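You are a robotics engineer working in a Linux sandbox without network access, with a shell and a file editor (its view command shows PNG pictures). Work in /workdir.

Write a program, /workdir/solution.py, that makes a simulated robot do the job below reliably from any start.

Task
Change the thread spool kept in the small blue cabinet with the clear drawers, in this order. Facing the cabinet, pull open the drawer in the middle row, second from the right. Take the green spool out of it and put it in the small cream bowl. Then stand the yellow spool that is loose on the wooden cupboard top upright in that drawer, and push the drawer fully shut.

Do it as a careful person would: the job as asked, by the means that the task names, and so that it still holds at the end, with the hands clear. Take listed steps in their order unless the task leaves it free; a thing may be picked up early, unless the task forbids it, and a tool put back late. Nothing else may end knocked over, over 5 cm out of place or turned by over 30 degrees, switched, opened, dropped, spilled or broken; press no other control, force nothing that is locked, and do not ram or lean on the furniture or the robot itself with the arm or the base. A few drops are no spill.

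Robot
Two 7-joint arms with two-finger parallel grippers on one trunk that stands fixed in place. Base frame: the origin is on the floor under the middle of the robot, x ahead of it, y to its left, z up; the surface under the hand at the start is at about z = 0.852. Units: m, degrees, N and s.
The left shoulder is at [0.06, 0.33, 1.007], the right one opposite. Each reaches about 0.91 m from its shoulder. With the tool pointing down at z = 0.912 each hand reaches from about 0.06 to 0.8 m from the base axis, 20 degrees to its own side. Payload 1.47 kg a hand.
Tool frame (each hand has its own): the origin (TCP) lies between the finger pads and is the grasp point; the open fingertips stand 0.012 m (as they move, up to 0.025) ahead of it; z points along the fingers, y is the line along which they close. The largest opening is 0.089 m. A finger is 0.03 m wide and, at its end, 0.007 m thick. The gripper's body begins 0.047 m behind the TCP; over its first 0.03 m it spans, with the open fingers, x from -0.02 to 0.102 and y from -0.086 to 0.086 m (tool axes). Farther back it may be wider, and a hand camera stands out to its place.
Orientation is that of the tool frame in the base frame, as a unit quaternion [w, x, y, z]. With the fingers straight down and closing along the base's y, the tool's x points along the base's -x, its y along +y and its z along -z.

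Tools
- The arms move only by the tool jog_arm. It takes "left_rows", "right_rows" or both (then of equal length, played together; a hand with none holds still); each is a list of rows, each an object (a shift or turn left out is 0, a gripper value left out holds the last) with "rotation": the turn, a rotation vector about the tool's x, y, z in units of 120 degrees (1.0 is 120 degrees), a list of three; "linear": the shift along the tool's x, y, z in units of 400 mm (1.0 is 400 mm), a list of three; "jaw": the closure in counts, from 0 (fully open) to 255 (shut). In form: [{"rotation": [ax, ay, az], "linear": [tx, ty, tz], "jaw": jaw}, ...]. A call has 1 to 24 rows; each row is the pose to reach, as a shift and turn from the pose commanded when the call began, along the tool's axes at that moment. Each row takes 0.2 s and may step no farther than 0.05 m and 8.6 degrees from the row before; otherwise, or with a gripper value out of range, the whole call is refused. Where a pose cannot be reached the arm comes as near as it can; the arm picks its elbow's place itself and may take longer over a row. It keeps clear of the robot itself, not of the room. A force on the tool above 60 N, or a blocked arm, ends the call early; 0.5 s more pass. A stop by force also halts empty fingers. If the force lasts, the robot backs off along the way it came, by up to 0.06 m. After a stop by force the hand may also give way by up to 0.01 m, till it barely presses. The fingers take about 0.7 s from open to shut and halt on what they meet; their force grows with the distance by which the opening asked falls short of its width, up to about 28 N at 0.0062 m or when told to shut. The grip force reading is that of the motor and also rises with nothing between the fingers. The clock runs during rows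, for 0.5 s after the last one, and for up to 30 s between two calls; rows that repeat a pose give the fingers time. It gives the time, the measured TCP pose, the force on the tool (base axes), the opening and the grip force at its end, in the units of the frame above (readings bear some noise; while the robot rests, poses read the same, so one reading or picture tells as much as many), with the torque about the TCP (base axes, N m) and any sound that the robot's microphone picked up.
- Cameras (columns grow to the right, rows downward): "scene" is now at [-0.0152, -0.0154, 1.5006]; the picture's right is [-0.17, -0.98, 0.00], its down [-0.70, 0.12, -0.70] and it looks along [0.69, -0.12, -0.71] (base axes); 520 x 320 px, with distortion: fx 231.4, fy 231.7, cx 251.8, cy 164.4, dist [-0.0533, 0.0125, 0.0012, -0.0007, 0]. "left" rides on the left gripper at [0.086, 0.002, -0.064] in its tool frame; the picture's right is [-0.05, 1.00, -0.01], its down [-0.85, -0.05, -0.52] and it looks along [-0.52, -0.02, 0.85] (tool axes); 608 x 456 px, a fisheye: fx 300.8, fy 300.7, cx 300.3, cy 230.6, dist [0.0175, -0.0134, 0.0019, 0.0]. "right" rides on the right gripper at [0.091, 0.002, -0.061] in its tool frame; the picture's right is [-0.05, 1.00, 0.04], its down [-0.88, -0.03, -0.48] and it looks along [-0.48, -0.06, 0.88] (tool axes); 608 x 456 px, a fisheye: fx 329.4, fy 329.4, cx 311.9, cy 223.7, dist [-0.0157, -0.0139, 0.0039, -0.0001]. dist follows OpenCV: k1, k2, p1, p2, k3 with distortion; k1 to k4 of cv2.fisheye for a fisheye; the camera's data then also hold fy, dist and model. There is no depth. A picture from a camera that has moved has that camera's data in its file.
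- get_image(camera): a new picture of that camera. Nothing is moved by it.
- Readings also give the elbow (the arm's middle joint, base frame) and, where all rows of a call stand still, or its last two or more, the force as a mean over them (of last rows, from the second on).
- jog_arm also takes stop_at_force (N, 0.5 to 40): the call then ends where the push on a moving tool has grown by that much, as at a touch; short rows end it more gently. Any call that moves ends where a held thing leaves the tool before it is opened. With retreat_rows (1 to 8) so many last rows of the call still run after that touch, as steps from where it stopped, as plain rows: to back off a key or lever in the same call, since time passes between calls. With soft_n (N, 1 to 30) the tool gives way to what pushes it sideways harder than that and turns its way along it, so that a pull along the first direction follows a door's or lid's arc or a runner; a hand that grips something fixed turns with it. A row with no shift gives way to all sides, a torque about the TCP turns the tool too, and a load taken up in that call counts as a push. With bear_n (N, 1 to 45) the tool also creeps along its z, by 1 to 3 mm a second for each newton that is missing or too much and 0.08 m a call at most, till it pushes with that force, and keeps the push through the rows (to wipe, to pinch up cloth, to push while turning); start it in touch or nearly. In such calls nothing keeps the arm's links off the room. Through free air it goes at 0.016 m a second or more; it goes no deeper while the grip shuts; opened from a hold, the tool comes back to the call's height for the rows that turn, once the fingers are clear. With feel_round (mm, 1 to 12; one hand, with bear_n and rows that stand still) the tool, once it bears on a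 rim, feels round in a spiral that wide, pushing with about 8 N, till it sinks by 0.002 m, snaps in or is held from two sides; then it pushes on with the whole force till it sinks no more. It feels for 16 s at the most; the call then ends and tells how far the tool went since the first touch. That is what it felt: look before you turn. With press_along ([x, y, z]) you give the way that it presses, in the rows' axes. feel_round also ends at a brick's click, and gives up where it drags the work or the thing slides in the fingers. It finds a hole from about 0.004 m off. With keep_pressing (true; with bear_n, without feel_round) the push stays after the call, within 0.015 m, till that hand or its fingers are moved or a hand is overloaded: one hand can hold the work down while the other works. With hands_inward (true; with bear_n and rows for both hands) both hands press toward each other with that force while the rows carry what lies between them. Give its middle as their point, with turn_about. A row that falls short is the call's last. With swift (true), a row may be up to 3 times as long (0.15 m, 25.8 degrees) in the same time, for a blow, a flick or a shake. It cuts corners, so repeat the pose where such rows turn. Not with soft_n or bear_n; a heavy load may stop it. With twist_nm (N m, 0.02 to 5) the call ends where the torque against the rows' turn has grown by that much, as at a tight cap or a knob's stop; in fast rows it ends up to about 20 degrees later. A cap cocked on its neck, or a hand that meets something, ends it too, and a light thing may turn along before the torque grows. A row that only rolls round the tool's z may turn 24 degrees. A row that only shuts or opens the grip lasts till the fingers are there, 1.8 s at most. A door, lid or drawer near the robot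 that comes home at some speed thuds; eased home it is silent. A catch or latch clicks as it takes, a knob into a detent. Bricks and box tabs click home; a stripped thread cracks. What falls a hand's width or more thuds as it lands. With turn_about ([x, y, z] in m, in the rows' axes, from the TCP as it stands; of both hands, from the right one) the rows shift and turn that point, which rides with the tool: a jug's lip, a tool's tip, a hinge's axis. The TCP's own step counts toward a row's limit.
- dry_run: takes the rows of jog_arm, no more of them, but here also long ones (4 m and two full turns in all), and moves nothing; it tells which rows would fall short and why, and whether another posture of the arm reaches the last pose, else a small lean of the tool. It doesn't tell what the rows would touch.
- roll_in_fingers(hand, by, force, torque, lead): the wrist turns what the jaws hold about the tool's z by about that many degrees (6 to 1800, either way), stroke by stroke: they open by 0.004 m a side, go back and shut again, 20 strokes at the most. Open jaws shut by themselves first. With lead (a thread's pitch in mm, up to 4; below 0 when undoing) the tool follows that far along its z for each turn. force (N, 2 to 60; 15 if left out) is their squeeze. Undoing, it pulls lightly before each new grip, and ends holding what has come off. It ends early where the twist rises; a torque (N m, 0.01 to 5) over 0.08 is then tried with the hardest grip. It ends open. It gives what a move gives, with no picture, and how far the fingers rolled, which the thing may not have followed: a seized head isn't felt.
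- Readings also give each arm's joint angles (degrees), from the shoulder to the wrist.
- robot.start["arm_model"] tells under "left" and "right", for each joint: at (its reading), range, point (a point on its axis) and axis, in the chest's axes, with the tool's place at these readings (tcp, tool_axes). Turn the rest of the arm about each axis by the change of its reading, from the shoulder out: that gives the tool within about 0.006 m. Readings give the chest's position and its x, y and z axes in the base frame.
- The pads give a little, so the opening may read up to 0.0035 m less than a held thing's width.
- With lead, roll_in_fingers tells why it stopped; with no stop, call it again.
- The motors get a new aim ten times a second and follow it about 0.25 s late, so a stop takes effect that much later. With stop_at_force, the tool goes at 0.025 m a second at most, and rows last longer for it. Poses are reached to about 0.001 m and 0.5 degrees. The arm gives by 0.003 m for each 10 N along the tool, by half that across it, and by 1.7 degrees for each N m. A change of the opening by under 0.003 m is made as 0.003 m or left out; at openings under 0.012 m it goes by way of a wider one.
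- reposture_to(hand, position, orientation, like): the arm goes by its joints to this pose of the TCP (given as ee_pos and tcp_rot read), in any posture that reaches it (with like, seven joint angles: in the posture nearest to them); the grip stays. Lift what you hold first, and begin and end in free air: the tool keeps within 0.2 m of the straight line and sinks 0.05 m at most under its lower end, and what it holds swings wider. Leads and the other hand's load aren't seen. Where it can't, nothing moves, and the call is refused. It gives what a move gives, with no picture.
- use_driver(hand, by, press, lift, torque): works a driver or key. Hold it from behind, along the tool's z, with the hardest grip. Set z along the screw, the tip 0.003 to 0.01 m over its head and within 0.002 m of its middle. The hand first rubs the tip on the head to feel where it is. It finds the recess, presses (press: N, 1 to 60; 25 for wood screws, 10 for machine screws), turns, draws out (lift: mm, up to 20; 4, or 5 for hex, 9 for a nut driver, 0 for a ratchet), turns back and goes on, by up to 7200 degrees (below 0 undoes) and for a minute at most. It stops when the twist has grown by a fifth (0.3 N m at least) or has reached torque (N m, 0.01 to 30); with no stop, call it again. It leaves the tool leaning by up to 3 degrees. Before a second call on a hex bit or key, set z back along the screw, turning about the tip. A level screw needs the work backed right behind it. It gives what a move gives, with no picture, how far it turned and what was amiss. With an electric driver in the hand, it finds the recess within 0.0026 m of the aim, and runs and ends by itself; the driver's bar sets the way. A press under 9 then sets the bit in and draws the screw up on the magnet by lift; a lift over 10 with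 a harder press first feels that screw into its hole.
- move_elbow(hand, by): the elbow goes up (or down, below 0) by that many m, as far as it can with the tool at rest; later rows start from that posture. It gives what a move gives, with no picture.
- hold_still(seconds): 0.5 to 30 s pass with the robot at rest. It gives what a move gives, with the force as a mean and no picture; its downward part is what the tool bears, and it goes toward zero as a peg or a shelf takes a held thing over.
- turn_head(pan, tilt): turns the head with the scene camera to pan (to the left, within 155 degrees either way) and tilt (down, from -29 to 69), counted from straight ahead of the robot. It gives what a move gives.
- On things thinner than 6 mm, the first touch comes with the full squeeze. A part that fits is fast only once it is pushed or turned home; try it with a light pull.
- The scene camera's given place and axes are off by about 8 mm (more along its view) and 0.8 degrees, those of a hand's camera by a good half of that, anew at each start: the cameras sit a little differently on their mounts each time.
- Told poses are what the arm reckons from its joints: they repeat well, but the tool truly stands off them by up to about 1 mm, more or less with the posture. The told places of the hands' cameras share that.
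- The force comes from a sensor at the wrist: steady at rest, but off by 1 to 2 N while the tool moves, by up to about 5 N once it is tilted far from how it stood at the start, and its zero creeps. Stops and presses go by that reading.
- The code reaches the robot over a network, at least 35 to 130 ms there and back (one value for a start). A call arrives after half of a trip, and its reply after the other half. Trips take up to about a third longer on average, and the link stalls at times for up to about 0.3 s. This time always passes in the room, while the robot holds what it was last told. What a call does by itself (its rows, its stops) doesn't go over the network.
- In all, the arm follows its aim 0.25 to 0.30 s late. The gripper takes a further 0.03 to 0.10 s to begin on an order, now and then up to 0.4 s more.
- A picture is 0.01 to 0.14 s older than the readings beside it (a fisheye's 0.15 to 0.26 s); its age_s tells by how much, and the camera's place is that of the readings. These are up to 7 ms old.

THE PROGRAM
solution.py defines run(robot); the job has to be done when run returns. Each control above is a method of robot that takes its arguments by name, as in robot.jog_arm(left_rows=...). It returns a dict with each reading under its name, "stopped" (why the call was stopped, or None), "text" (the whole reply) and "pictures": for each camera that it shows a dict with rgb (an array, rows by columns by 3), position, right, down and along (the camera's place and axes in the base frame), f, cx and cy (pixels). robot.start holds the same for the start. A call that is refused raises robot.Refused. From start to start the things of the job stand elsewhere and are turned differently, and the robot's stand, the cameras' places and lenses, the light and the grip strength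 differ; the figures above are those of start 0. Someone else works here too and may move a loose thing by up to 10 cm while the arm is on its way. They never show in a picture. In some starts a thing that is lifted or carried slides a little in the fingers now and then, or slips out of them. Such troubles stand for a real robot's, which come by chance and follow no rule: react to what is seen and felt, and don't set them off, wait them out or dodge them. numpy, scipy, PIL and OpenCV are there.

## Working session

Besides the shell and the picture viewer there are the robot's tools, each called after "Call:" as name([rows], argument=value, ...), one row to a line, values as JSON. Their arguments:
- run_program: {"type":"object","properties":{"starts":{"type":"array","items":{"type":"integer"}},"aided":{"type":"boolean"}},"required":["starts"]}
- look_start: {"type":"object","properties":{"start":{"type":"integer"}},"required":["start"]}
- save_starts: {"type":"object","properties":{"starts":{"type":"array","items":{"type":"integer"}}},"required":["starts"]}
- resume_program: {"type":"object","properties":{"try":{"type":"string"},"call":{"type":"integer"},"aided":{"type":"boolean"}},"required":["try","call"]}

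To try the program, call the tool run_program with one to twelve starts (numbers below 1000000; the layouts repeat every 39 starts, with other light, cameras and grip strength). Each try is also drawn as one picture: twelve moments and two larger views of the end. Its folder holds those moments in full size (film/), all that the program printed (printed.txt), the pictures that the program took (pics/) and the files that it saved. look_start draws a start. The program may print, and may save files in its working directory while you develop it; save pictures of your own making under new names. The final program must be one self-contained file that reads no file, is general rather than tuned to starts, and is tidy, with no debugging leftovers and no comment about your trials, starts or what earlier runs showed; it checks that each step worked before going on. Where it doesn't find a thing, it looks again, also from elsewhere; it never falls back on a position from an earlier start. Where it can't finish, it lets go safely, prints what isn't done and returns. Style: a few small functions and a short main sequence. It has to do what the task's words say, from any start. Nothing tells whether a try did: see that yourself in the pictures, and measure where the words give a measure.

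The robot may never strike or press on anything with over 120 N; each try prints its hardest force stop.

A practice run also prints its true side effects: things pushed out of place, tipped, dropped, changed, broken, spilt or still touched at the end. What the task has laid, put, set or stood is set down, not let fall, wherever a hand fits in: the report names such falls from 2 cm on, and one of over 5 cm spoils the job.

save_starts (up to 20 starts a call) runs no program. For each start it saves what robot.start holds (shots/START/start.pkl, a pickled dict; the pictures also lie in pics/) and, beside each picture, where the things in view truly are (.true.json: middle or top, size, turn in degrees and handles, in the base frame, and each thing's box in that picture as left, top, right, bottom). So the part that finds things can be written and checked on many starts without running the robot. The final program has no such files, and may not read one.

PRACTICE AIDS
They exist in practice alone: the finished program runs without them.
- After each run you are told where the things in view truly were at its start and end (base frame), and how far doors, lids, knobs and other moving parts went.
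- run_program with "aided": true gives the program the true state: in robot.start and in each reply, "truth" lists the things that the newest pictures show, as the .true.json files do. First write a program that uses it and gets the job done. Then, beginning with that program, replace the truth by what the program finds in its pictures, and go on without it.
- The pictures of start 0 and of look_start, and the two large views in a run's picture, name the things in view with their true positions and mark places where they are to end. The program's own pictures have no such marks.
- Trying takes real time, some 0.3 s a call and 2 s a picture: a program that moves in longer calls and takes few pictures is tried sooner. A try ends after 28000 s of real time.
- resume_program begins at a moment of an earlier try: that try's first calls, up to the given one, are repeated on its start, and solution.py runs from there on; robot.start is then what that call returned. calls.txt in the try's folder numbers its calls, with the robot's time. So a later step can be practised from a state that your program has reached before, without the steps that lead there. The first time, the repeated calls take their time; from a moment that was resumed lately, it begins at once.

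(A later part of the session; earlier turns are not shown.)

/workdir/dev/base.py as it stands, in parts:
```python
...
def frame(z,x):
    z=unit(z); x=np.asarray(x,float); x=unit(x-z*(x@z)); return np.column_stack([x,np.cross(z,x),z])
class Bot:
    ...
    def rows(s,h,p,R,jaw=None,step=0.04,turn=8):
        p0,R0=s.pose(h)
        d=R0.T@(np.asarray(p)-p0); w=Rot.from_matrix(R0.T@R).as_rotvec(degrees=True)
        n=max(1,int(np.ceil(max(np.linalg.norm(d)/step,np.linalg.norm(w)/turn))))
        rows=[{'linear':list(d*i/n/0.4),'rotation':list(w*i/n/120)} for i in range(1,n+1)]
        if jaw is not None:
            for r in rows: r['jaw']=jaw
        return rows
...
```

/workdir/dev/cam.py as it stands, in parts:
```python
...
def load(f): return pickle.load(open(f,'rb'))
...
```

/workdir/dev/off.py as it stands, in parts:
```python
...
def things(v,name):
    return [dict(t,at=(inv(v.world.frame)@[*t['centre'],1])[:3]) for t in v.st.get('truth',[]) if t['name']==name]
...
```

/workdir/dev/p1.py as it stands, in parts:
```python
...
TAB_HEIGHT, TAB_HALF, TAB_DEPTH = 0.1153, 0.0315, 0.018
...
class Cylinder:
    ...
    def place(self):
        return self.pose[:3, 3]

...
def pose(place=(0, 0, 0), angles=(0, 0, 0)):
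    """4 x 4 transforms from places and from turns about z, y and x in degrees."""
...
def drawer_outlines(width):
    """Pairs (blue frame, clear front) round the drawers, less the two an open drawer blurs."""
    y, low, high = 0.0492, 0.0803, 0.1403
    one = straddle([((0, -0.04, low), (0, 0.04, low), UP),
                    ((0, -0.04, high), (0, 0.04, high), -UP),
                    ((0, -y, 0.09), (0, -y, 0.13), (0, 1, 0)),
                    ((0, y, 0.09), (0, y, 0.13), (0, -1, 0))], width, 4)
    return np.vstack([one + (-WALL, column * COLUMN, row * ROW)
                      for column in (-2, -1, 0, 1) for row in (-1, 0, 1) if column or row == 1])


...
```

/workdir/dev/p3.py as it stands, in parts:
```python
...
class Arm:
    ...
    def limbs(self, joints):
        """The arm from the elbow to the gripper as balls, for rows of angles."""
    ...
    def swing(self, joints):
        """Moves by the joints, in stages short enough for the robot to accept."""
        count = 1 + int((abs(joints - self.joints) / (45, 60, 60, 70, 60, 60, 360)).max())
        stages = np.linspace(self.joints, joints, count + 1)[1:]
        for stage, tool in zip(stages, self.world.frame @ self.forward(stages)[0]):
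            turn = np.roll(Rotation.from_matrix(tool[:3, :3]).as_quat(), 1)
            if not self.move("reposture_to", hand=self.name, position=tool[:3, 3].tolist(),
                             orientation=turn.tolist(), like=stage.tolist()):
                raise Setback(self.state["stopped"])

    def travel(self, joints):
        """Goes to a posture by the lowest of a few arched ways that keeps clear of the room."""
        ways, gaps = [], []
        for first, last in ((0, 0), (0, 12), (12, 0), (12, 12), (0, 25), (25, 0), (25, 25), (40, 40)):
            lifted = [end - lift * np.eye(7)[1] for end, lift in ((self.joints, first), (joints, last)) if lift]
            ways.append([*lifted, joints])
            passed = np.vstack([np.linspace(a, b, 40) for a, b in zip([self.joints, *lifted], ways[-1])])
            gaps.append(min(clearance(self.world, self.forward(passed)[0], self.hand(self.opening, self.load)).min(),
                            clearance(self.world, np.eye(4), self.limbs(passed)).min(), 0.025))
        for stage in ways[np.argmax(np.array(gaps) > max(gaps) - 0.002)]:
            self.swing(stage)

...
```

View /tmp/m.png

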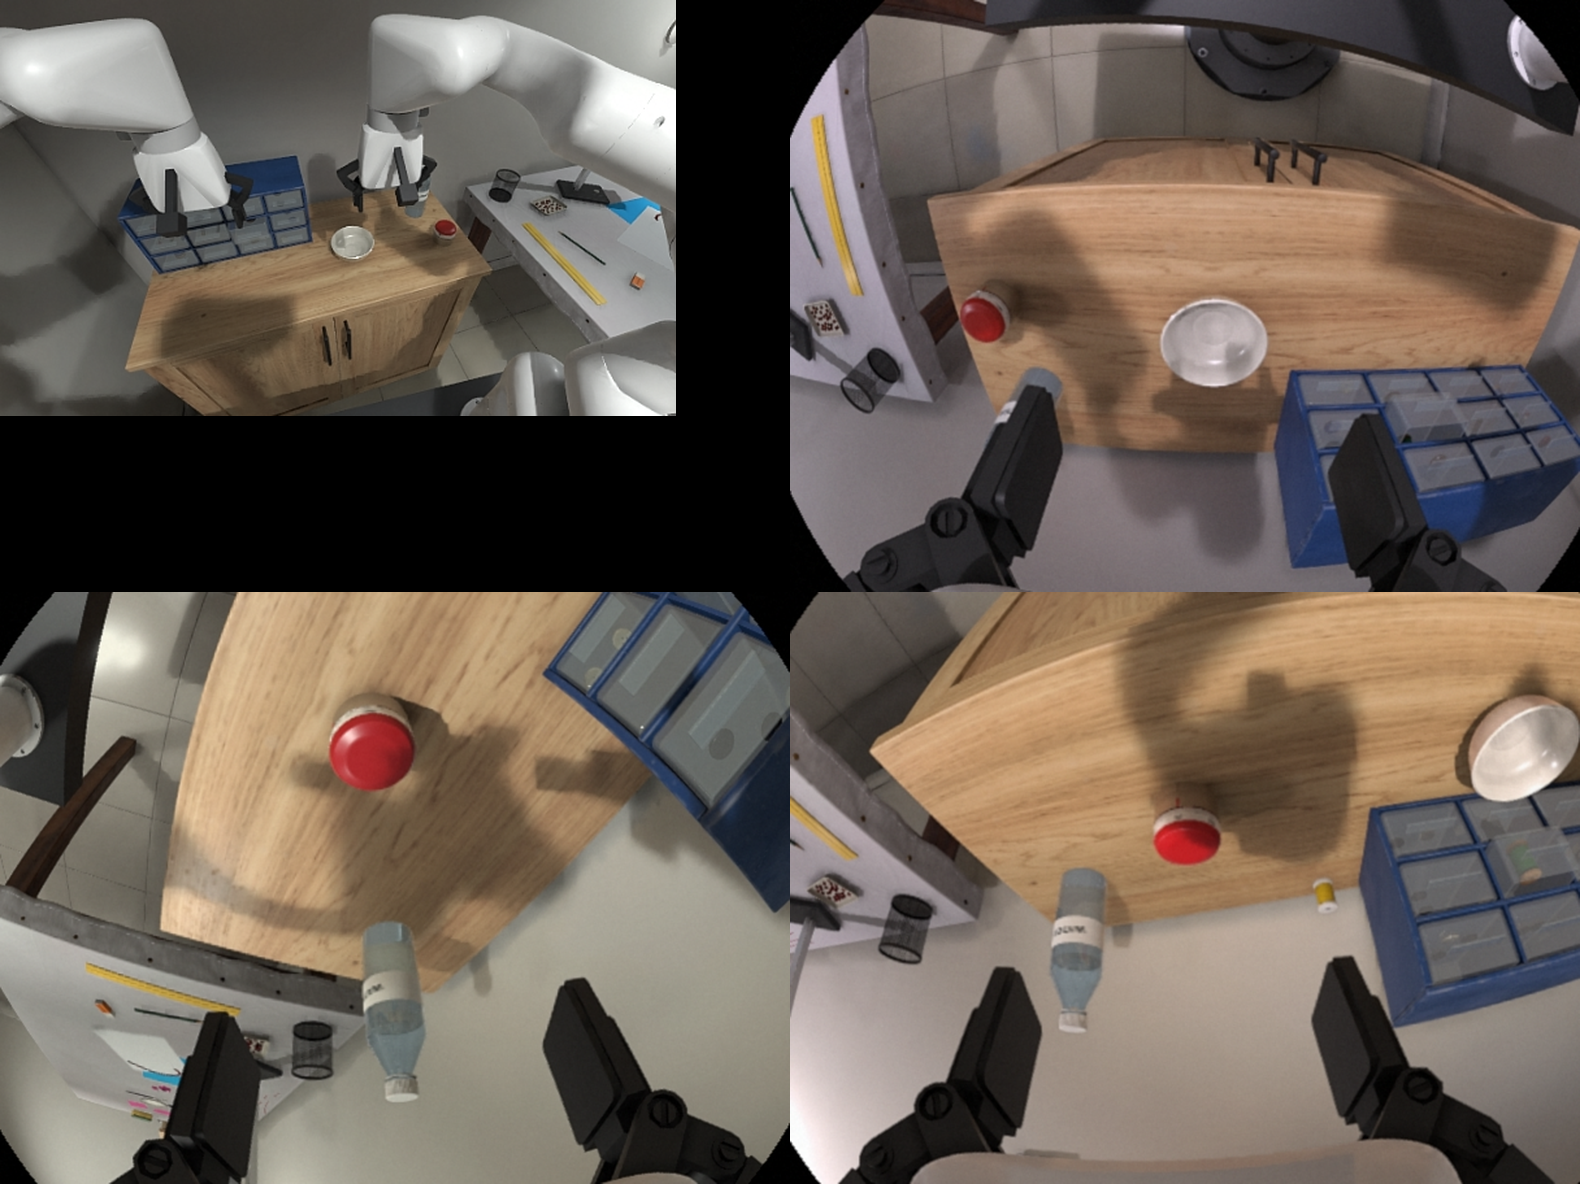

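```bash
cd /workdir && cat > dev/hook.py <<'E'


import pickle as _pk, time as _tm
np.set_printoptions(precision=1,suppress=True,linewidth=200)
_G={}
def _log(*a): print(*a,file=SPY.log,flush=True)
def _true(name):
    return [dict(t,at=(inv(_G['w'].frame)@[*t['centre'],1])[:3]) for t in SPY.st.get('truth') or [] if t['name']==name]
def _near(name,p):
    return min(_true(name),key=lambda t:norm(t['at']-p),default=None)
def _ang(T): return np.round(Rotation.from_matrix(T[:3,:3]).as_euler('ZYX',degrees=True)[:2]).astype(int)
class _Spy:
    def __init__(s,robot): s._r=robot; s.start=robot.start; s.Refused=robot.Refused; s.n=0; s.c=0; s.st=dict(robot.start); s.log=open('log.txt','w'); _pk.dump(dict(robot.start),open('start.pkl','wb'))
    def __getattr__(s,name):
        def f(**k):
            s.c+=1
            try: o=getattr(s._r,name)(**k)
            except s._r.Refused as e:
                _log(s.c,name,'REFUSED',e); raise
            s.st.update(o); w=_G['w']
            if name=='get_image':
                _pk.dump({'pic':o['pictures'][k['camera']],'cam':k['camera'],'st':{a:v for a,v in s.st.items() if a!='pictures'},'w':dict(frame=w.frame,scale=w.scale,drawn=w.drawn,things={n:vars(t) for n,t in w.things.items() if t},others=[vars(t) for t in w.others]),'arms':{a.name:dict(mount=a.mount,cast=a.cast,load=a.load and vars(a.load)) for a in _G['arms']}},open(f"snap{s.n:02d}_{k['camera']}.pkl",'wb')); _log(s.c,'SNAP',s.n,k['camera']); s.n+=1
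            elif name!='hold_still':
                h=k.get('hand') or ('left' if 'left_rows' in k else 'right'); rows=k.get(h+'_rows',[{}]); a=_G['arms'][h=='right']
                T=pose(o[h+'_ee_pos']); T[:3,:3]=Rotation.from_quat(np.roll(o[h+'_tcp_rot'],-1)).as_matrix(); T=inv(w.frame)@T; x=''
                if a.load:
                    p=(T@a.load.pose)[:3,3]; t=_near('thread spool',p)
                    if t: x='load %s tilt %s'%((t['at']-p)*1000,t['tilt'])
                _log(s.c,o['clock'],name[:3],h[0],k.get('stop_at_force',''),'j%d'%rows[-1]['jaw'] if 'jaw' in rows[-1] else '',T[:3,3]*1000,_ang(T),'F',w.frame[:3,:3].T@o[h+'_wrist_force'],'op %.1f'%(1000*o[h+'_opening']),'dq %d'%abs(np.subtract(k['like'],o[h+'_joint angles'])).max() if 'like' in k else 'q%s'%np.int32(o[h+'_joint angles']),x,('STOP '+o['stopped'][:70]) if o['stopped'] else '',[v for a,v in o.items() if 'sound' in a or 'heard' in a] or '')
            return o
        return f
def _wrap(name,after):
    f=globals().get(name)
    def g(*a,**k):
        r=f(*a,**k); after(r,*a); return r
    if f: globals()[name]=g
def _seen(r,w,views,name='bowl'):
    t=r and _near('small bowl' if name=='bowl' else 'thread spool',r.place)
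    _log('# see',name,len(views),'q',np.array(getattr(w,'q',0))*100,r and (np.r_[r.place,r.radius,r.height]*1000),r and r.upright,*(['err',np.r_[r.place-t['at'],r.radius-t['size'][0]/2,r.height-t['size'][2]]*1000,t['tilt']] if t else []))
def _cab(r,w,views):
    t=_near('middle third trimmings cabinet drawer',0)
    _log('# cab',r and round(float(r),2),round(w.scale,3),*(['err',(np.array([.009*w.scale+t['now'],0,TAB_HEIGHT*w.scale])-(inv(w.frame)@[*t['handles'][0],1])[:3])*1000] if t else []))
_wrap('wake',lambda r,*a:_G.update(w=r[0],arms=r[1]))
_wrap('see_spool',_seen); _wrap('see_bowl',_seen); _wrap('fit_cabinet',_cab); _wrap('spot_cabinet',_cab)
_wrap('see_drawer',lambda r,*a:_log('# drawer %.1f'%(r*1000),[t['now']*1000 for t in _true('middle third trimmings cabinet drawer')]))
_wrap('see_others',lambda r,*a:_log('# others',*[np.r_[o.place[:2],o.radius,o.height]*1000 for o in r]))
_wrap('see_load',lambda r,*a:_log('# load',r and (r.place*1000,_ang(r.pose))))
_wrap('visit',lambda r,w,way,*a:_log('# way',way and (way.arm.name,_ang(way.poses[2]),'gap %.1f mark %.1f'%(way.gap*1000,way.mark))))
_print=print
def print(*a,**k):
    _print(*a,**k)
    if 'file' not in k: _print('#!',*a,file=SPY.log,flush=True)
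_run=run
def run(robot):
    global SPY
    SPY=_Spy(robot); t=_tm.process_time()
    try: _run(SPY)
    finally: print('cpu',round(_tm.process_time()-t),'calls',SPY.c); SPY.log.close()
E
cat > mk.sh <<'E'
cd /workdir; cat dev/p1.py dev/p2.py dev/p3.py dev/p4.py dev/p5.py "$@" dev/hook.py > solution.py; python3 -c "import solution"
E
sh mk.sh
```

```text
(no output)
```

Call:
run_program(starts=[14,0], aided=true)

```text
start 14: the program ran to its end; ended at 158 s after 103 calls; force stops 0; side effects: thread spool is still touched; picture: runs/008_start14/film.png
truly, at the start (base frame, m): middle third trimmings cabinet drawer middle [0.753, 0.042, 0.914], slid to 0.0 (shut 0.0, open 0.128); thread spool middle [0.756, 0.044, 0.922], turned 15.0 degrees; small bowl middle [0.52, 0.139, 0.84], turned 88.0 degrees; thread spool middle [0.655, -0.162, 0.841], turned 136.0 degrees; middle third trimmings cabinet drawer inside top [0.754, 0.041, 0.899], turned -96.0 degrees; dial middle [0.587, -0.302, 0.867], turned to 0.0 degrees (shut 0.0, open 355.0); button middle [0.727, 0.268, 0.97], turned 84.0 degrees; button middle [0.704, 0.081, 0.97], turned 81.0 degrees; button middle [0.731, -0.036, 0.97], turned -68.0 degrees; top right trimmings cabinet drawer middle [0.741, -0.063, 0.983], slid to 0.0 (shut 0.0, open 0.128); button middle [0.708, -0.079, 0.9], turned -33.0 degrees; drying timer middle [0.587, -0.302, 0.835], turned -96.0 degrees; button middle [0.75, -0.082, 0.97], turned -41.0 degrees; button middle [0.725, 0.031, 0.97], turned -107.0 degrees; top second trimmings cabinet drawer middle [0.764, 0.146, 0.983], slid to 0.0 (shut 0.0, open 0.128); button middle [0.756, 0.129, 0.97], turned -92.0 degrees
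truly, at the end (base frame, m): middle third trimmings cabinet drawer middle [0.625, 0.055, 0.914], slid to 0.1284 (shut 0.0, open 0.128); thread spool middle [0.519, 0.139, 0.847], turned 21.0 degrees; small bowl middle [0.52, 0.139, 0.84], turned 88.0 degrees; thread spool middle [0.646, -0.169, 1.127], turned 136.0 degrees; middle third trimmings cabinet drawer inside top [0.627, 0.055, 0.899], turned -96.0 degrees; top right trimmings cabinet drawer middle [0.741, -0.063, 0.983], slid to 0.0 (shut 0.0, open 0.128); button middle [0.731, -0.036, 0.97], turned -68.0 degrees; button middle [0.708, -0.079, 0.9], turned -33.0 degrees; middle right trimmings cabinet drawer middle [0.741, -0.063, 0.914], slid to 0.0 (shut 0.0, open 0.128); button middle [0.727, -0.042, 0.9], turned -144.0 degrees; top third trimmings cabinet drawer middle [0.753, 0.042, 0.983], slid to 0.0 (shut 0.0, open 0.128); button middle [0.757, -0.046, 0.9], turned -52.0 degrees; button middle [0.704, 0.081, 0.97], turned 81.0 degrees; dial middle [0.587, -0.302, 0.867], turned to 0.0 degrees (shut 0.0, open 355.0); bottom right trimmings cabinet drawer middle [0.741, -0.063, 0.844], slid to 0.0 (shut 0.0, open 0.128); water bottle cap middle [0.661, -0.475, 1.006], turned -96.0 degrees
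truly, parts that move: middle third trimmings cabinet drawer slides from 0 (shut) to 128 (open) mm: 0 at the start, 0 to 128.4 on the way, 128.4 at the end; dial turns from 0 (shut) to 355 (open) degrees: 0 at the start, 0 to 0 on the way, 0 at the end; top right trimmings cabinet drawer slides from 0 (shut) to 128 (open) mm: 0 at the start, 0 to 0 on the way, 0 at the end; top second trimmings cabinet drawer slides from 0 (shut) to 128 (open) mm: 0 at the start, 0 to 0 on the way, 0 at the end; middle right trimmings cabinet drawer slides from 0 (shut) to 128 (open) mm: 0 at the start, 0 to 0 on the way, 0 at the end; top third trimmings cabinet drawer slides from 0 (shut) to 128 (open) mm: 0 at the start, 0 to 0 on the way, 0 at the end; bottom right trimmings cabinet drawer slides from 0 (shut) to 128 (open) mm: 0 at the start, 0 to 0 on the way, 0 at the end; spotlight switch rocker turns from -7 (shut) to 7 (open) degrees: 7 at the start, 7 to 7 on the way, 7 at the end
Trying again: it found no way there; nothing moved
Trying again: it found no way there; nothing moved
Trying again: it found no way there; nothing moved
Trying again: it found no way there; nothing moved
Trying again: it found no way there; nothing moved
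Trying again: it found no way there; nothing moved
FAILED
cpu 12 calls 103

start 0: the program ran to its end; ended at 153 s after 102 calls; force stops 0; side effects: thread spool is still touched; picture: runs/008_start0/film.png
truly, at the start (base frame, m): middle third trimmings cabinet drawer middle [0.721, 0.107, 0.951], slid to 0.0 (shut 0.0, open 0.132); thread spool middle [0.719, 0.099, 0.957], turned -40.0 degrees; small bowl middle [0.487, 0.13, 0.875], turned 108.0 degrees; thread spool middle [0.654, -0.122, 0.873], turned -176.0 degrees; button middle [0.657, -0.011, 1.009], turned -65.0 degrees; dial middle [0.491, -0.348, 0.903], turned to 0.0 degrees (shut 0.0, open 355.0); top right trimmings cabinet drawer middle [0.711, 0.0, 1.023], slid to 0.0 (shut 0.0, open 0.132); drying timer middle [0.491, -0.348, 0.871], turned -95.0 degrees; button middle [0.704, 0.029, 1.009], turned 6.0 degrees; button middle [0.672, 0.09, 1.009], turned 92.0 degrees; button middle [0.681, 0.233, 1.009], turned -95.0 degrees; button middle [0.729, 0.007, 1.009], turned 95.0 degrees; button middle [0.704, -0.014, 0.938], turned -173.0 degrees; middle right trimmings cabinet drawer middle [0.711, 0.0, 0.951], slid to 0.0 (shut 0.0, open 0.132); button middle [0.704, 0.027, 0.938], turned -77.0 degrees; button middle [0.692, 0.34, 1.009], turned -95.0 degrees
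truly, at the end (base frame, m): middle third trimmings cabinet drawer middle [0.589, 0.12, 0.951], slid to 0.1325 (shut 0.0, open 0.132); thread spool middle [0.479, 0.129, 0.88], turned -26.0 degrees; small bowl middle [0.487, 0.13, 0.875], turned 108.0 degrees; thread spool middle [0.638, -0.13, 1.161], turned -176.0 degrees; middle third trimmings cabinet drawer inside top [0.591, 0.12, 0.936], turned -95.0 degrees; button middle [0.657, -0.011, 1.009], turned -65.0 degrees; top right trimmings cabinet drawer middle [0.711, 0.0, 1.023], slid to 0.0 (shut 0.0, open 0.132); button middle [0.729, 0.007, 1.009], turned 95.0 degrees; button middle [0.704, 0.029, 1.009], turned 6.0 degrees; middle right trimmings cabinet drawer middle [0.711, 0.0, 0.951], slid to 0.0 (shut 0.0, open 0.132); button middle [0.672, 0.09, 1.009], turned 92.0 degrees; button middle [0.704, 0.027, 0.938], turned -77.0 degrees; top third trimmings cabinet drawer middle [0.721, 0.107, 1.023], slid to 0.0 (shut 0.0, open 0.132); water bottle cap middle [0.633, -0.427, 1.061], turned -95.0 degrees; bottom right trimmings cabinet drawer middle [0.711, 0.0, 0.88], slid to 0.0 (shut 0.0, open 0.132); button middle [0.682, -0.01, 0.866], turned -66.0 degrees
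truly, parts that move: middle third trimmings cabinet drawer slides from 0 (shut) to 132 (open) mm: 0 at the start, 0 to 132.5 on the way, 132.5 at the end; dial turns from 0 (shut) to 355 (open) degrees: 0 at the start, 0 to 0 on the way, 0 at the end; top right trimmings cabinet drawer slides from 0 (shut) to 132 (open) mm: 0 at the start, 0 to 0 on the way, 0 at the end; middle right trimmings cabinet drawer slides from 0 (shut) to 132 (open) mm: 0 at the start, 0 to 0 on the way, 0 at the end; spotlight switch rocker turns from -7 (shut) to 7 (open) degrees: 7 at the start, 7 to 7 on the way, 7 at the end; bottom right trimmings cabinet drawer slides from 0 (shut) to 132 (open) mm: 0 at the start, 0 to 0 on the way, 0 at the end; top third trimmings cabinet drawer slides from 0 (shut) to 132 (open) mm: 0 at the start, 0 to 0 on the way, 0 at the end; top second trimmings cabinet drawer slides from 0 (shut) to 132 (open) mm: 0 at the start, 0 to 0 on the way, 0 at the end
Trying again: it found no way there; nothing moved
Trying again: it found no way there; nothing moved
Trying again: it found no way there; nothing moved
Trying again: it found no way there; nothing moved
Trying again: it found no way there; nothing moved
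Trying again: it found no way there; nothing moved
FAILED
cpu 11 calls 102
```

```bash
cd /workdir; sed 's/  */ /g; s/\[ /[/g' runs/008_start0/log.txt | cut -c1-170
```

```text
1 1.4 rep l [298.9 218.4 1260.2] [176 19] F [-0.2 0.1 0. ] op 88.9 dq 2 
3 SNAP 0 left
4 4.3 rep r [298.5 -218.3 1260.3] [-176 19] F [-0.1 0.3 -0.1] op 88.9 dq 2 
6 SNAP 1 right
7 SNAP 2 scene
# cab None 1.0 err [-6.8 4.9 -4.4]
8 10.2 rep r [96. 381.4 332. ] [0 -5] F [-0. 0.1 0.5] op 88.9 dq 2 
10 SNAP 3 right
11 13.3 rep r [183.1 -0.7 349.3] [15 15] F [0. -0.3 0.1] op 88.9 dq 2 
13 SNAP 4 right
14 15.9 rep r [74. 1.8 268.4] [0 25] F [0.4 -0.1 0.4] op 88.9 dq 2 
16 SNAP 5 right
# cab 0.87 0.999 err [0.6 0.8 -2.5]
17 20.3 rep r [148.6 211.9 402. ] [3 20] F [0.2 -0.2 0.3] op 88.9 dq 1 
18 22.0 rep r [309.9 363.1 409.1] [9 19] F [0.1 -0.3 0.3] op 88.9 dq 2 
19 26.0 rep l [220.9 71.4 402.1] [150 -17] F [0.2 0.2 -0.4] op 88.9 dq 3 
20 29.9 rep l [137.2 249.6 299.4] [-60 15] F [0.5 0. 0.1] op 88.9 dq 2 
22 SNAP 6 left
23 38.3 rep l [137.2 -37.9 370.9] [0 5] F [0.3 -0.1 -0.4] op 88.9 dq 6 
25 SNAP 7 left
26 40.9 rep l [49.1 1.8 277.4] [0 15] F [0.4 0. -0.2] op 88.9 dq 7 
28 SNAP 8 left
# cab 0.85 0.999 err [0.4 1.7 -1.8]
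# see bowl 10 q 261.06778314428954 [155.9 -1.1 22.5 61.9 45.1] True err [0.6 0.6 -1.5 0.9 -0.9] 0
# others [-49. 545.6 42. 255. ] [99.6 483.6 42. 70. ]
# see yellow 10 q [50.2 39.3] [-34. 234.4 20. 12.8 39.9] True err [1. 1.2 -2.1 -1.7 -2.1] 0
29 45.9 rep l [51.8 2.2 254.9] [0 15] F [0.6 0.2 0.3] op 88.9 dq 7 
31 SNAP 9 left
# drawer 0.0 [0.0]
# way ('left', array([0, 35]), 'gap 6.0 mark -5.2')
32 48.2 jog l j40 [51.7 2.1 254.4] [0 15] F [0.3 0.2 -0.2] op 74.9 q[16 6 7 90 -5 68 -160] 
33 49.9 rep l [84. -6.9 314.9] [4 46] F [0.6 0.2 -0.6] op 74.9 dq 1 
34 51.0 rep l [63.2 -0.2 199.7] [0 35] F [0.5 0.1 -0.2] op 74.9 dq 1 
35 52.9 jog l 10 [63.5 0.2 167.5] [0 35] F [0.3 -0.1 0. ] op 74.9 q[22 -3 1 126 -24 26 -142] 
36 56.0 jog l 6 [29.6 0.4 119.2] [0 35] F [0.4 0.1 -0.4] op 74.9 q[21 5 0 123 -28 19 -139] 
37 57.2 jog l j109 [29.4 -0.5 119.2] [0 35] F [0.9 -1.3 0.5] op 62.3 q[21 5 0 123 -28 19 -139] 
38 62.6 jog l 13 [149.1 -0.7 118. ] [0 35] F [0.1 -0.1 0.1] op 62.3 q[23 -15 3 145 -33 20 -130] 
39 65.7 jog l 10 [161.4 -0.5 118.1] [0 35] F [0. -2.4 0. ] op 62.3 q[23 -17 3 146 -33 20 -129] STOP stopped in row 12 (left hand): the force on the tool changed by as muc
40 67.4 jog l j40 [161.3 -0.6 118. ] [0 35] F [0.6 0.3 -0.2] op 75.6 q[23 -17 3 146 -33 20 -129] 
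41 69.2 jog l [196.1 0.3 168.1] [0 35] F [0.5 0.2 -0.3] op 75.6 q[29 -28 1 148 -26 30 -136] 
42 70.5 jog l [195.4 -0.1 200. ] [0 35] F [0.2 -0.1 -0.2] op 75.6 q[31 -30 0 144 -24 36 -138] 
43 71.8 rep l [205.5 1.3 186.1] [0 15] F [0.4 -0.2 -0.1] op 75.6 dq 0 
45 SNAP 10 left
# see bowl 1 q 252.40366043626258 [157.4 -0.8 24.1 60.4 48.3] True err [2.2 1. 0.1 -0.6 2.3] 0
46 74.7 rep l [157.3 1.7 327.1] [0 15] F [0.3 -0.1 -0.3] op 75.6 dq 2 
48 SNAP 11 left
# see green 1 q [56.7 51.3] [50.3 8.5 102.7 14.3 38.1] True err [-3.8 1.9 -3.3 -0.2 -3.9] 0
49 77.4 rep l [69.5 10.4 225.8] [0 15] F [0.9 0.1 0.6] op 75.6 dq 3 
51 SNAP 12 left
# see green 1 q [67.4 53.6] [50.6 7.8 103.5 14.6 39.7] True err [-3.4 1.2 -2.6 0.1 -2.3] 0
# way ('left', array([0, 20]), 'gap 9.4 mark -8.4')
52 80.4 jog l j133 [69.7 10.8 225.9] [0 15] F [0.6 0.2 0. ] op 42.5 q[28 3 -3 99 -5 63 -158] 
53 81.5 rep l [56.1 7.3 199.9] [0 20] F [0.5 0. 0.2] op 42.5 dq 3 
54 82.6 jog l 10 [55.7 8.7 188.5] [0 20] F [0.5 -0.3 0.1] op 42.5 q[28 3 -3 107 -8 50 -156] 
56 SNAP 13 left
# see green 1 q [80.6 44.4] [49.4 8.2 103.8 15. 40.4] True err [-4.6 1.5 -2.2 0.5 -1.6] 0
57 87.0 jog l 5 [55.8 8. 128.7] [0 20] F [0.2 0. -0.1] op 42.5 q[28 5 -3 114 -9 41 -155] 
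58 88.0 jog l j255 [55.8 8. 129. ] [0 20] F [0.6 0.1 0.1] op 28.8 q[28 5 -3 114 -9 41 -155] load [3.3 -0.2 2.3] tilt 0 
59 89.9 jog l [56.6 7.6 189.1] [0 20] F [0.4 0. -0.2] op 28.8 q[27 3 -3 107 -8 50 -156] load [3.6 -0.7 2.2] tilt 1 
60 90.7 jog l [55.8 7.4 199.4] [0 20] F [0.3 -0.3 -0.4] op 28.8 q[27 3 -3 106 -8 52 -156] load [3.5 -0.6 2.9] tilt 1 
# way ('left', array([6, 20]), 'gap 7.5 mark -4.9')
61 92.4 rep l [200.4 -6.1 291.8] [9 30] F [0.3 -0.2 -0.2] op 28.8 dq 0 load [4.2 -0.4 2. ] tilt 13 
62 93.5 rep l [182.8 2.3 199.6] [6 20] F [-0.1 -0.4 -0.2] op 28.8 dq 0 load [3.3 0.1 -1.3] tilt 0 
63 97.8 jog l 10 [183. 2.1 112.1] [6 20] F [-0.1 0.2 -0.3] op 28.8 q[30 -14 0 138 -16 39 -137] load [4.3 -0.4 -5.8] tilt 0 
65 SNAP 14 left
# see bowl 1 q 190.7692072788304 [158.2 -0.7 23.9 60. 47.7] True err [3. 1. -0.2 -1. 1.7] 0
66 101.4 jog l 6 [167.9 -0.2 70.7] [6 20] F [0.5 -0.2 -0.2] op 28.8 q[29 -8 -1 140 -18 32 -136] load [4.5 0.3 -5.4] tilt 0 
67 104.2 jog l 3 [163.4 0.8 60.3] [6 20] F [0.4 -0.1 0.3] op 28.8 q[29 -6 -1 140 -19 30 -136] load [3.9 -0.2 -6. ] tilt 0 STOP stopped in row 11 (left hand): the force on
69 106.3 jog l j138 [164.7 0.1 60.3] [6 20] F [0.5 0.2 -0.1] op 40.7 q[29 -6 -1 140 -19 30 -135] 
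70 108.0 jog l [182.9 3. 112.1] [6 20] F [0.4 -0.1 -0.1] op 40.7 q[30 -14 0 138 -16 39 -137] 
71 110.2 jog l [182.4 2.3 199.9] [6 20] F [0.3 0.1 -0.2] op 40.7 q[31 -19 0 128 -13 54 -141] 
72 111.5 rep l [198.3 1.3 141.9] [0 25] F [0.1 0.1 -0.1] op 40.7 dq 1 
74 SNAP 15 left
# see bowl 1 q 235.16771454082442 [158.5 -1. 24.2 60. 48.4] True err [3.3 0.8 0.1 -1. 2.4] 0
75 114.0 rep l [179. 1.6 158.8] [0 15] F [0.5 -0.1 -0.1] op 40.7 dq 0 
77 SNAP 16 left
# see green 1 q [65.3 38. ] [164.8 1.5 30. 13.1 38.7] True err [1.7 1.5 0.9 -1.4 -3.3] 0
78 117.0 rep l [74.7 113.9 266.3] [1 20] F [0.4 0. 0.1] op 40.7 dq 4 
79 118.7 rep l [31.9 223.9 328.7] [3 24] F [0.3 0.1 -0.3] op 40.7 dq 2 
80 119.7 rep l [15.5 236.1 183.8] [0 15] F [0.8 -0.2 0.1] op 40.7 dq 3 
82 SNAP 17 left
# see yellow 1 q [70.5 39.2] [-38.4 234.7 18.3 13.9 36.6] True err [-3.4 1.5 -3.7 -0.6 -5.4] 0
# way ('right', array([45, 10]), 'gap 12.0 mark -7.8')
83 123.8 jog r j130 [309.2 363.4 408.4] [9 19] F [0.4 -0.3 -0.1] op 43.2 q[27 -45 0 110 -1 95 -158] 
84 124.9 rep l [32. 223.3 329.5] [3 25] F [0. 0. 0.3] op 40.7 dq 1 
85 127.3 rep l [169.9 53.1 431.9] [2 22] F [0.3 0.2 -0.2] op 40.7 dq 1 
86 129.0 rep l [350.3 -71.7 408.7] [2 19] F [0.6 0.8 -0.3] op 40.7 dq 2 
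87 133.0 rep r [131.5 279.4 359.2] [-152 -15] F [0.5 -0.3 0. ] op 43.2 dq 2 
88 137.0 rep r [-36.3 236.8 199.8] [45 10] F [0.6 0.1 0.1] op 43.2 dq 0 
89 141.5 jog r 10 [-36.5 236.5 103.2] [45 10] F [0.5 -0.3 0.2] op 43.2 q[18 24 0 88 4 57 155] 
91 SNAP 18 right
# see yellow 1 q [77.9 41.3] [-36.3 231.4 19.4 14.2 38.7] True err [-1.3 -1.8 -2.7 -0.3 -3.3] 0
92 145.9 jog r 5 [-36.4 236.7 43. ] [45 10] F [0.4 -0.4 0.4] op 43.2 q[18 27 -1 94 5 48 155] 
93 147.2 jog r j255 [-36.5 237. 43. ] [45 10] F [0.3 -0.1 0.5] op 28.4 q[18 27 -1 94 5 48 155] load [0.3 0.9 3.7] tilt 0 
94 149.0 jog r [-36.7 236.5 102.9] [45 10] F [0.5 -0.3 -0.1] op 28.4 q[19 24 -1 89 5 57 155] load [0.4 1.5 3.8] tilt 0 
95 151.5 jog r [-35.7 236.3 199.1] [45 10] F [0.2 -0.3 -0.1] op 28.4 q[19 23 -2 75 4 72 156] load [0.5 0.6 4.6] tilt 0 
# way ('right', array([29, 10]), 'gap 12.0 mark -4.3')
96 152.6 rep r [-15.2 245.5 330.3] [46 21] F [0.7 -0.1 0. ] op 28.4 dq 0 load [1.9 1.3 4.3] tilt 12 
97 reposture_to REFUSED it found no way there; nothing moved
#! Trying again: it found no way there; nothing moved
# way ('right', array([29, 10]), 'gap 12.0 mark -4.3')
98 reposture_to REFUSED it found no way there; nothing moved
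#! Trying again: it found no way there; nothing moved
# way ('right', array([29, 10]), 'gap 12.0 mark -4.3')
99 reposture_to REFUSED it found no way there; nothing moved
#! Trying again: it found no way there; nothing moved
# way ('right', array([29, 10]), 'gap 12.0 mark -4.3')
100 reposture_to REFUSED it found no way there; nothing moved
#! Trying again: it found no way there; nothing moved
# way ('right', array([29, 10]), 'gap 12.0 mark -4.3')
101 reposture_to REFUSED it found no way there; nothing moved
#! Trying again: it found no way there; nothing moved
# way ('right', array([29, 10]), 'gap 12.0 mark -4.3')
102 reposture_to REFUSED it found no way there; nothing moved
#! Trying again: it found no way there; nothing moved
#! FAILED
#! cpu 11 calls 102
```

```bash
cd /workdir && python3 - <<'E'
s=open('dev/p3.py').read()
s=s.replace("(45, 60, 60, 70, 60, 60, 360)","(45, 60, 60, 70, 60, 60, 120)")
s=s.replace("for first, last in ((0, 0), (0, 12), (12, 0), (12, 12), (0, 25), (25, 0), (25, 25), (40, 40)):","for first, last in sorted(itertools.product((0, 5, 12, 25), repeat=2), key=sum):")
s=s.replace("self.limbs(passed)).min(), 0.025))","self.limbs(passed)).min(), 0.02))").replace("max(gaps) - 0.002","max(gaps) - 0.004")
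open('dev/p3.py','w').write(s)
s=open('dev/p1.py').read()
s=s.replace("0.0492, 0.0803, 0.1403","0.0492, 0.0785, 0.1385")
open('dev/p1.py','w').write(s)
s=open('dev/hook.py').read()
s=s.replace("np.array(getattr(w,'q',0))*100","np.int32(np.array(getattr(w,'q',0))*100)")
open('dev/hook.py','w').write(s)
E
sh mk.sh; cat > lg.sh <<'E'
# lg.sh dir [grep pattern]
sed 's/  */ /g; s/\[ /[/g; s/ \]/]/g; s/STOP stopped in row/STOP/; s/array//g; s/: the force on the tool changed.*//' $1/log.txt | grep -E "${2:-.}" | cut -c1-${3:-170}
E
```

```text
(no output)
```

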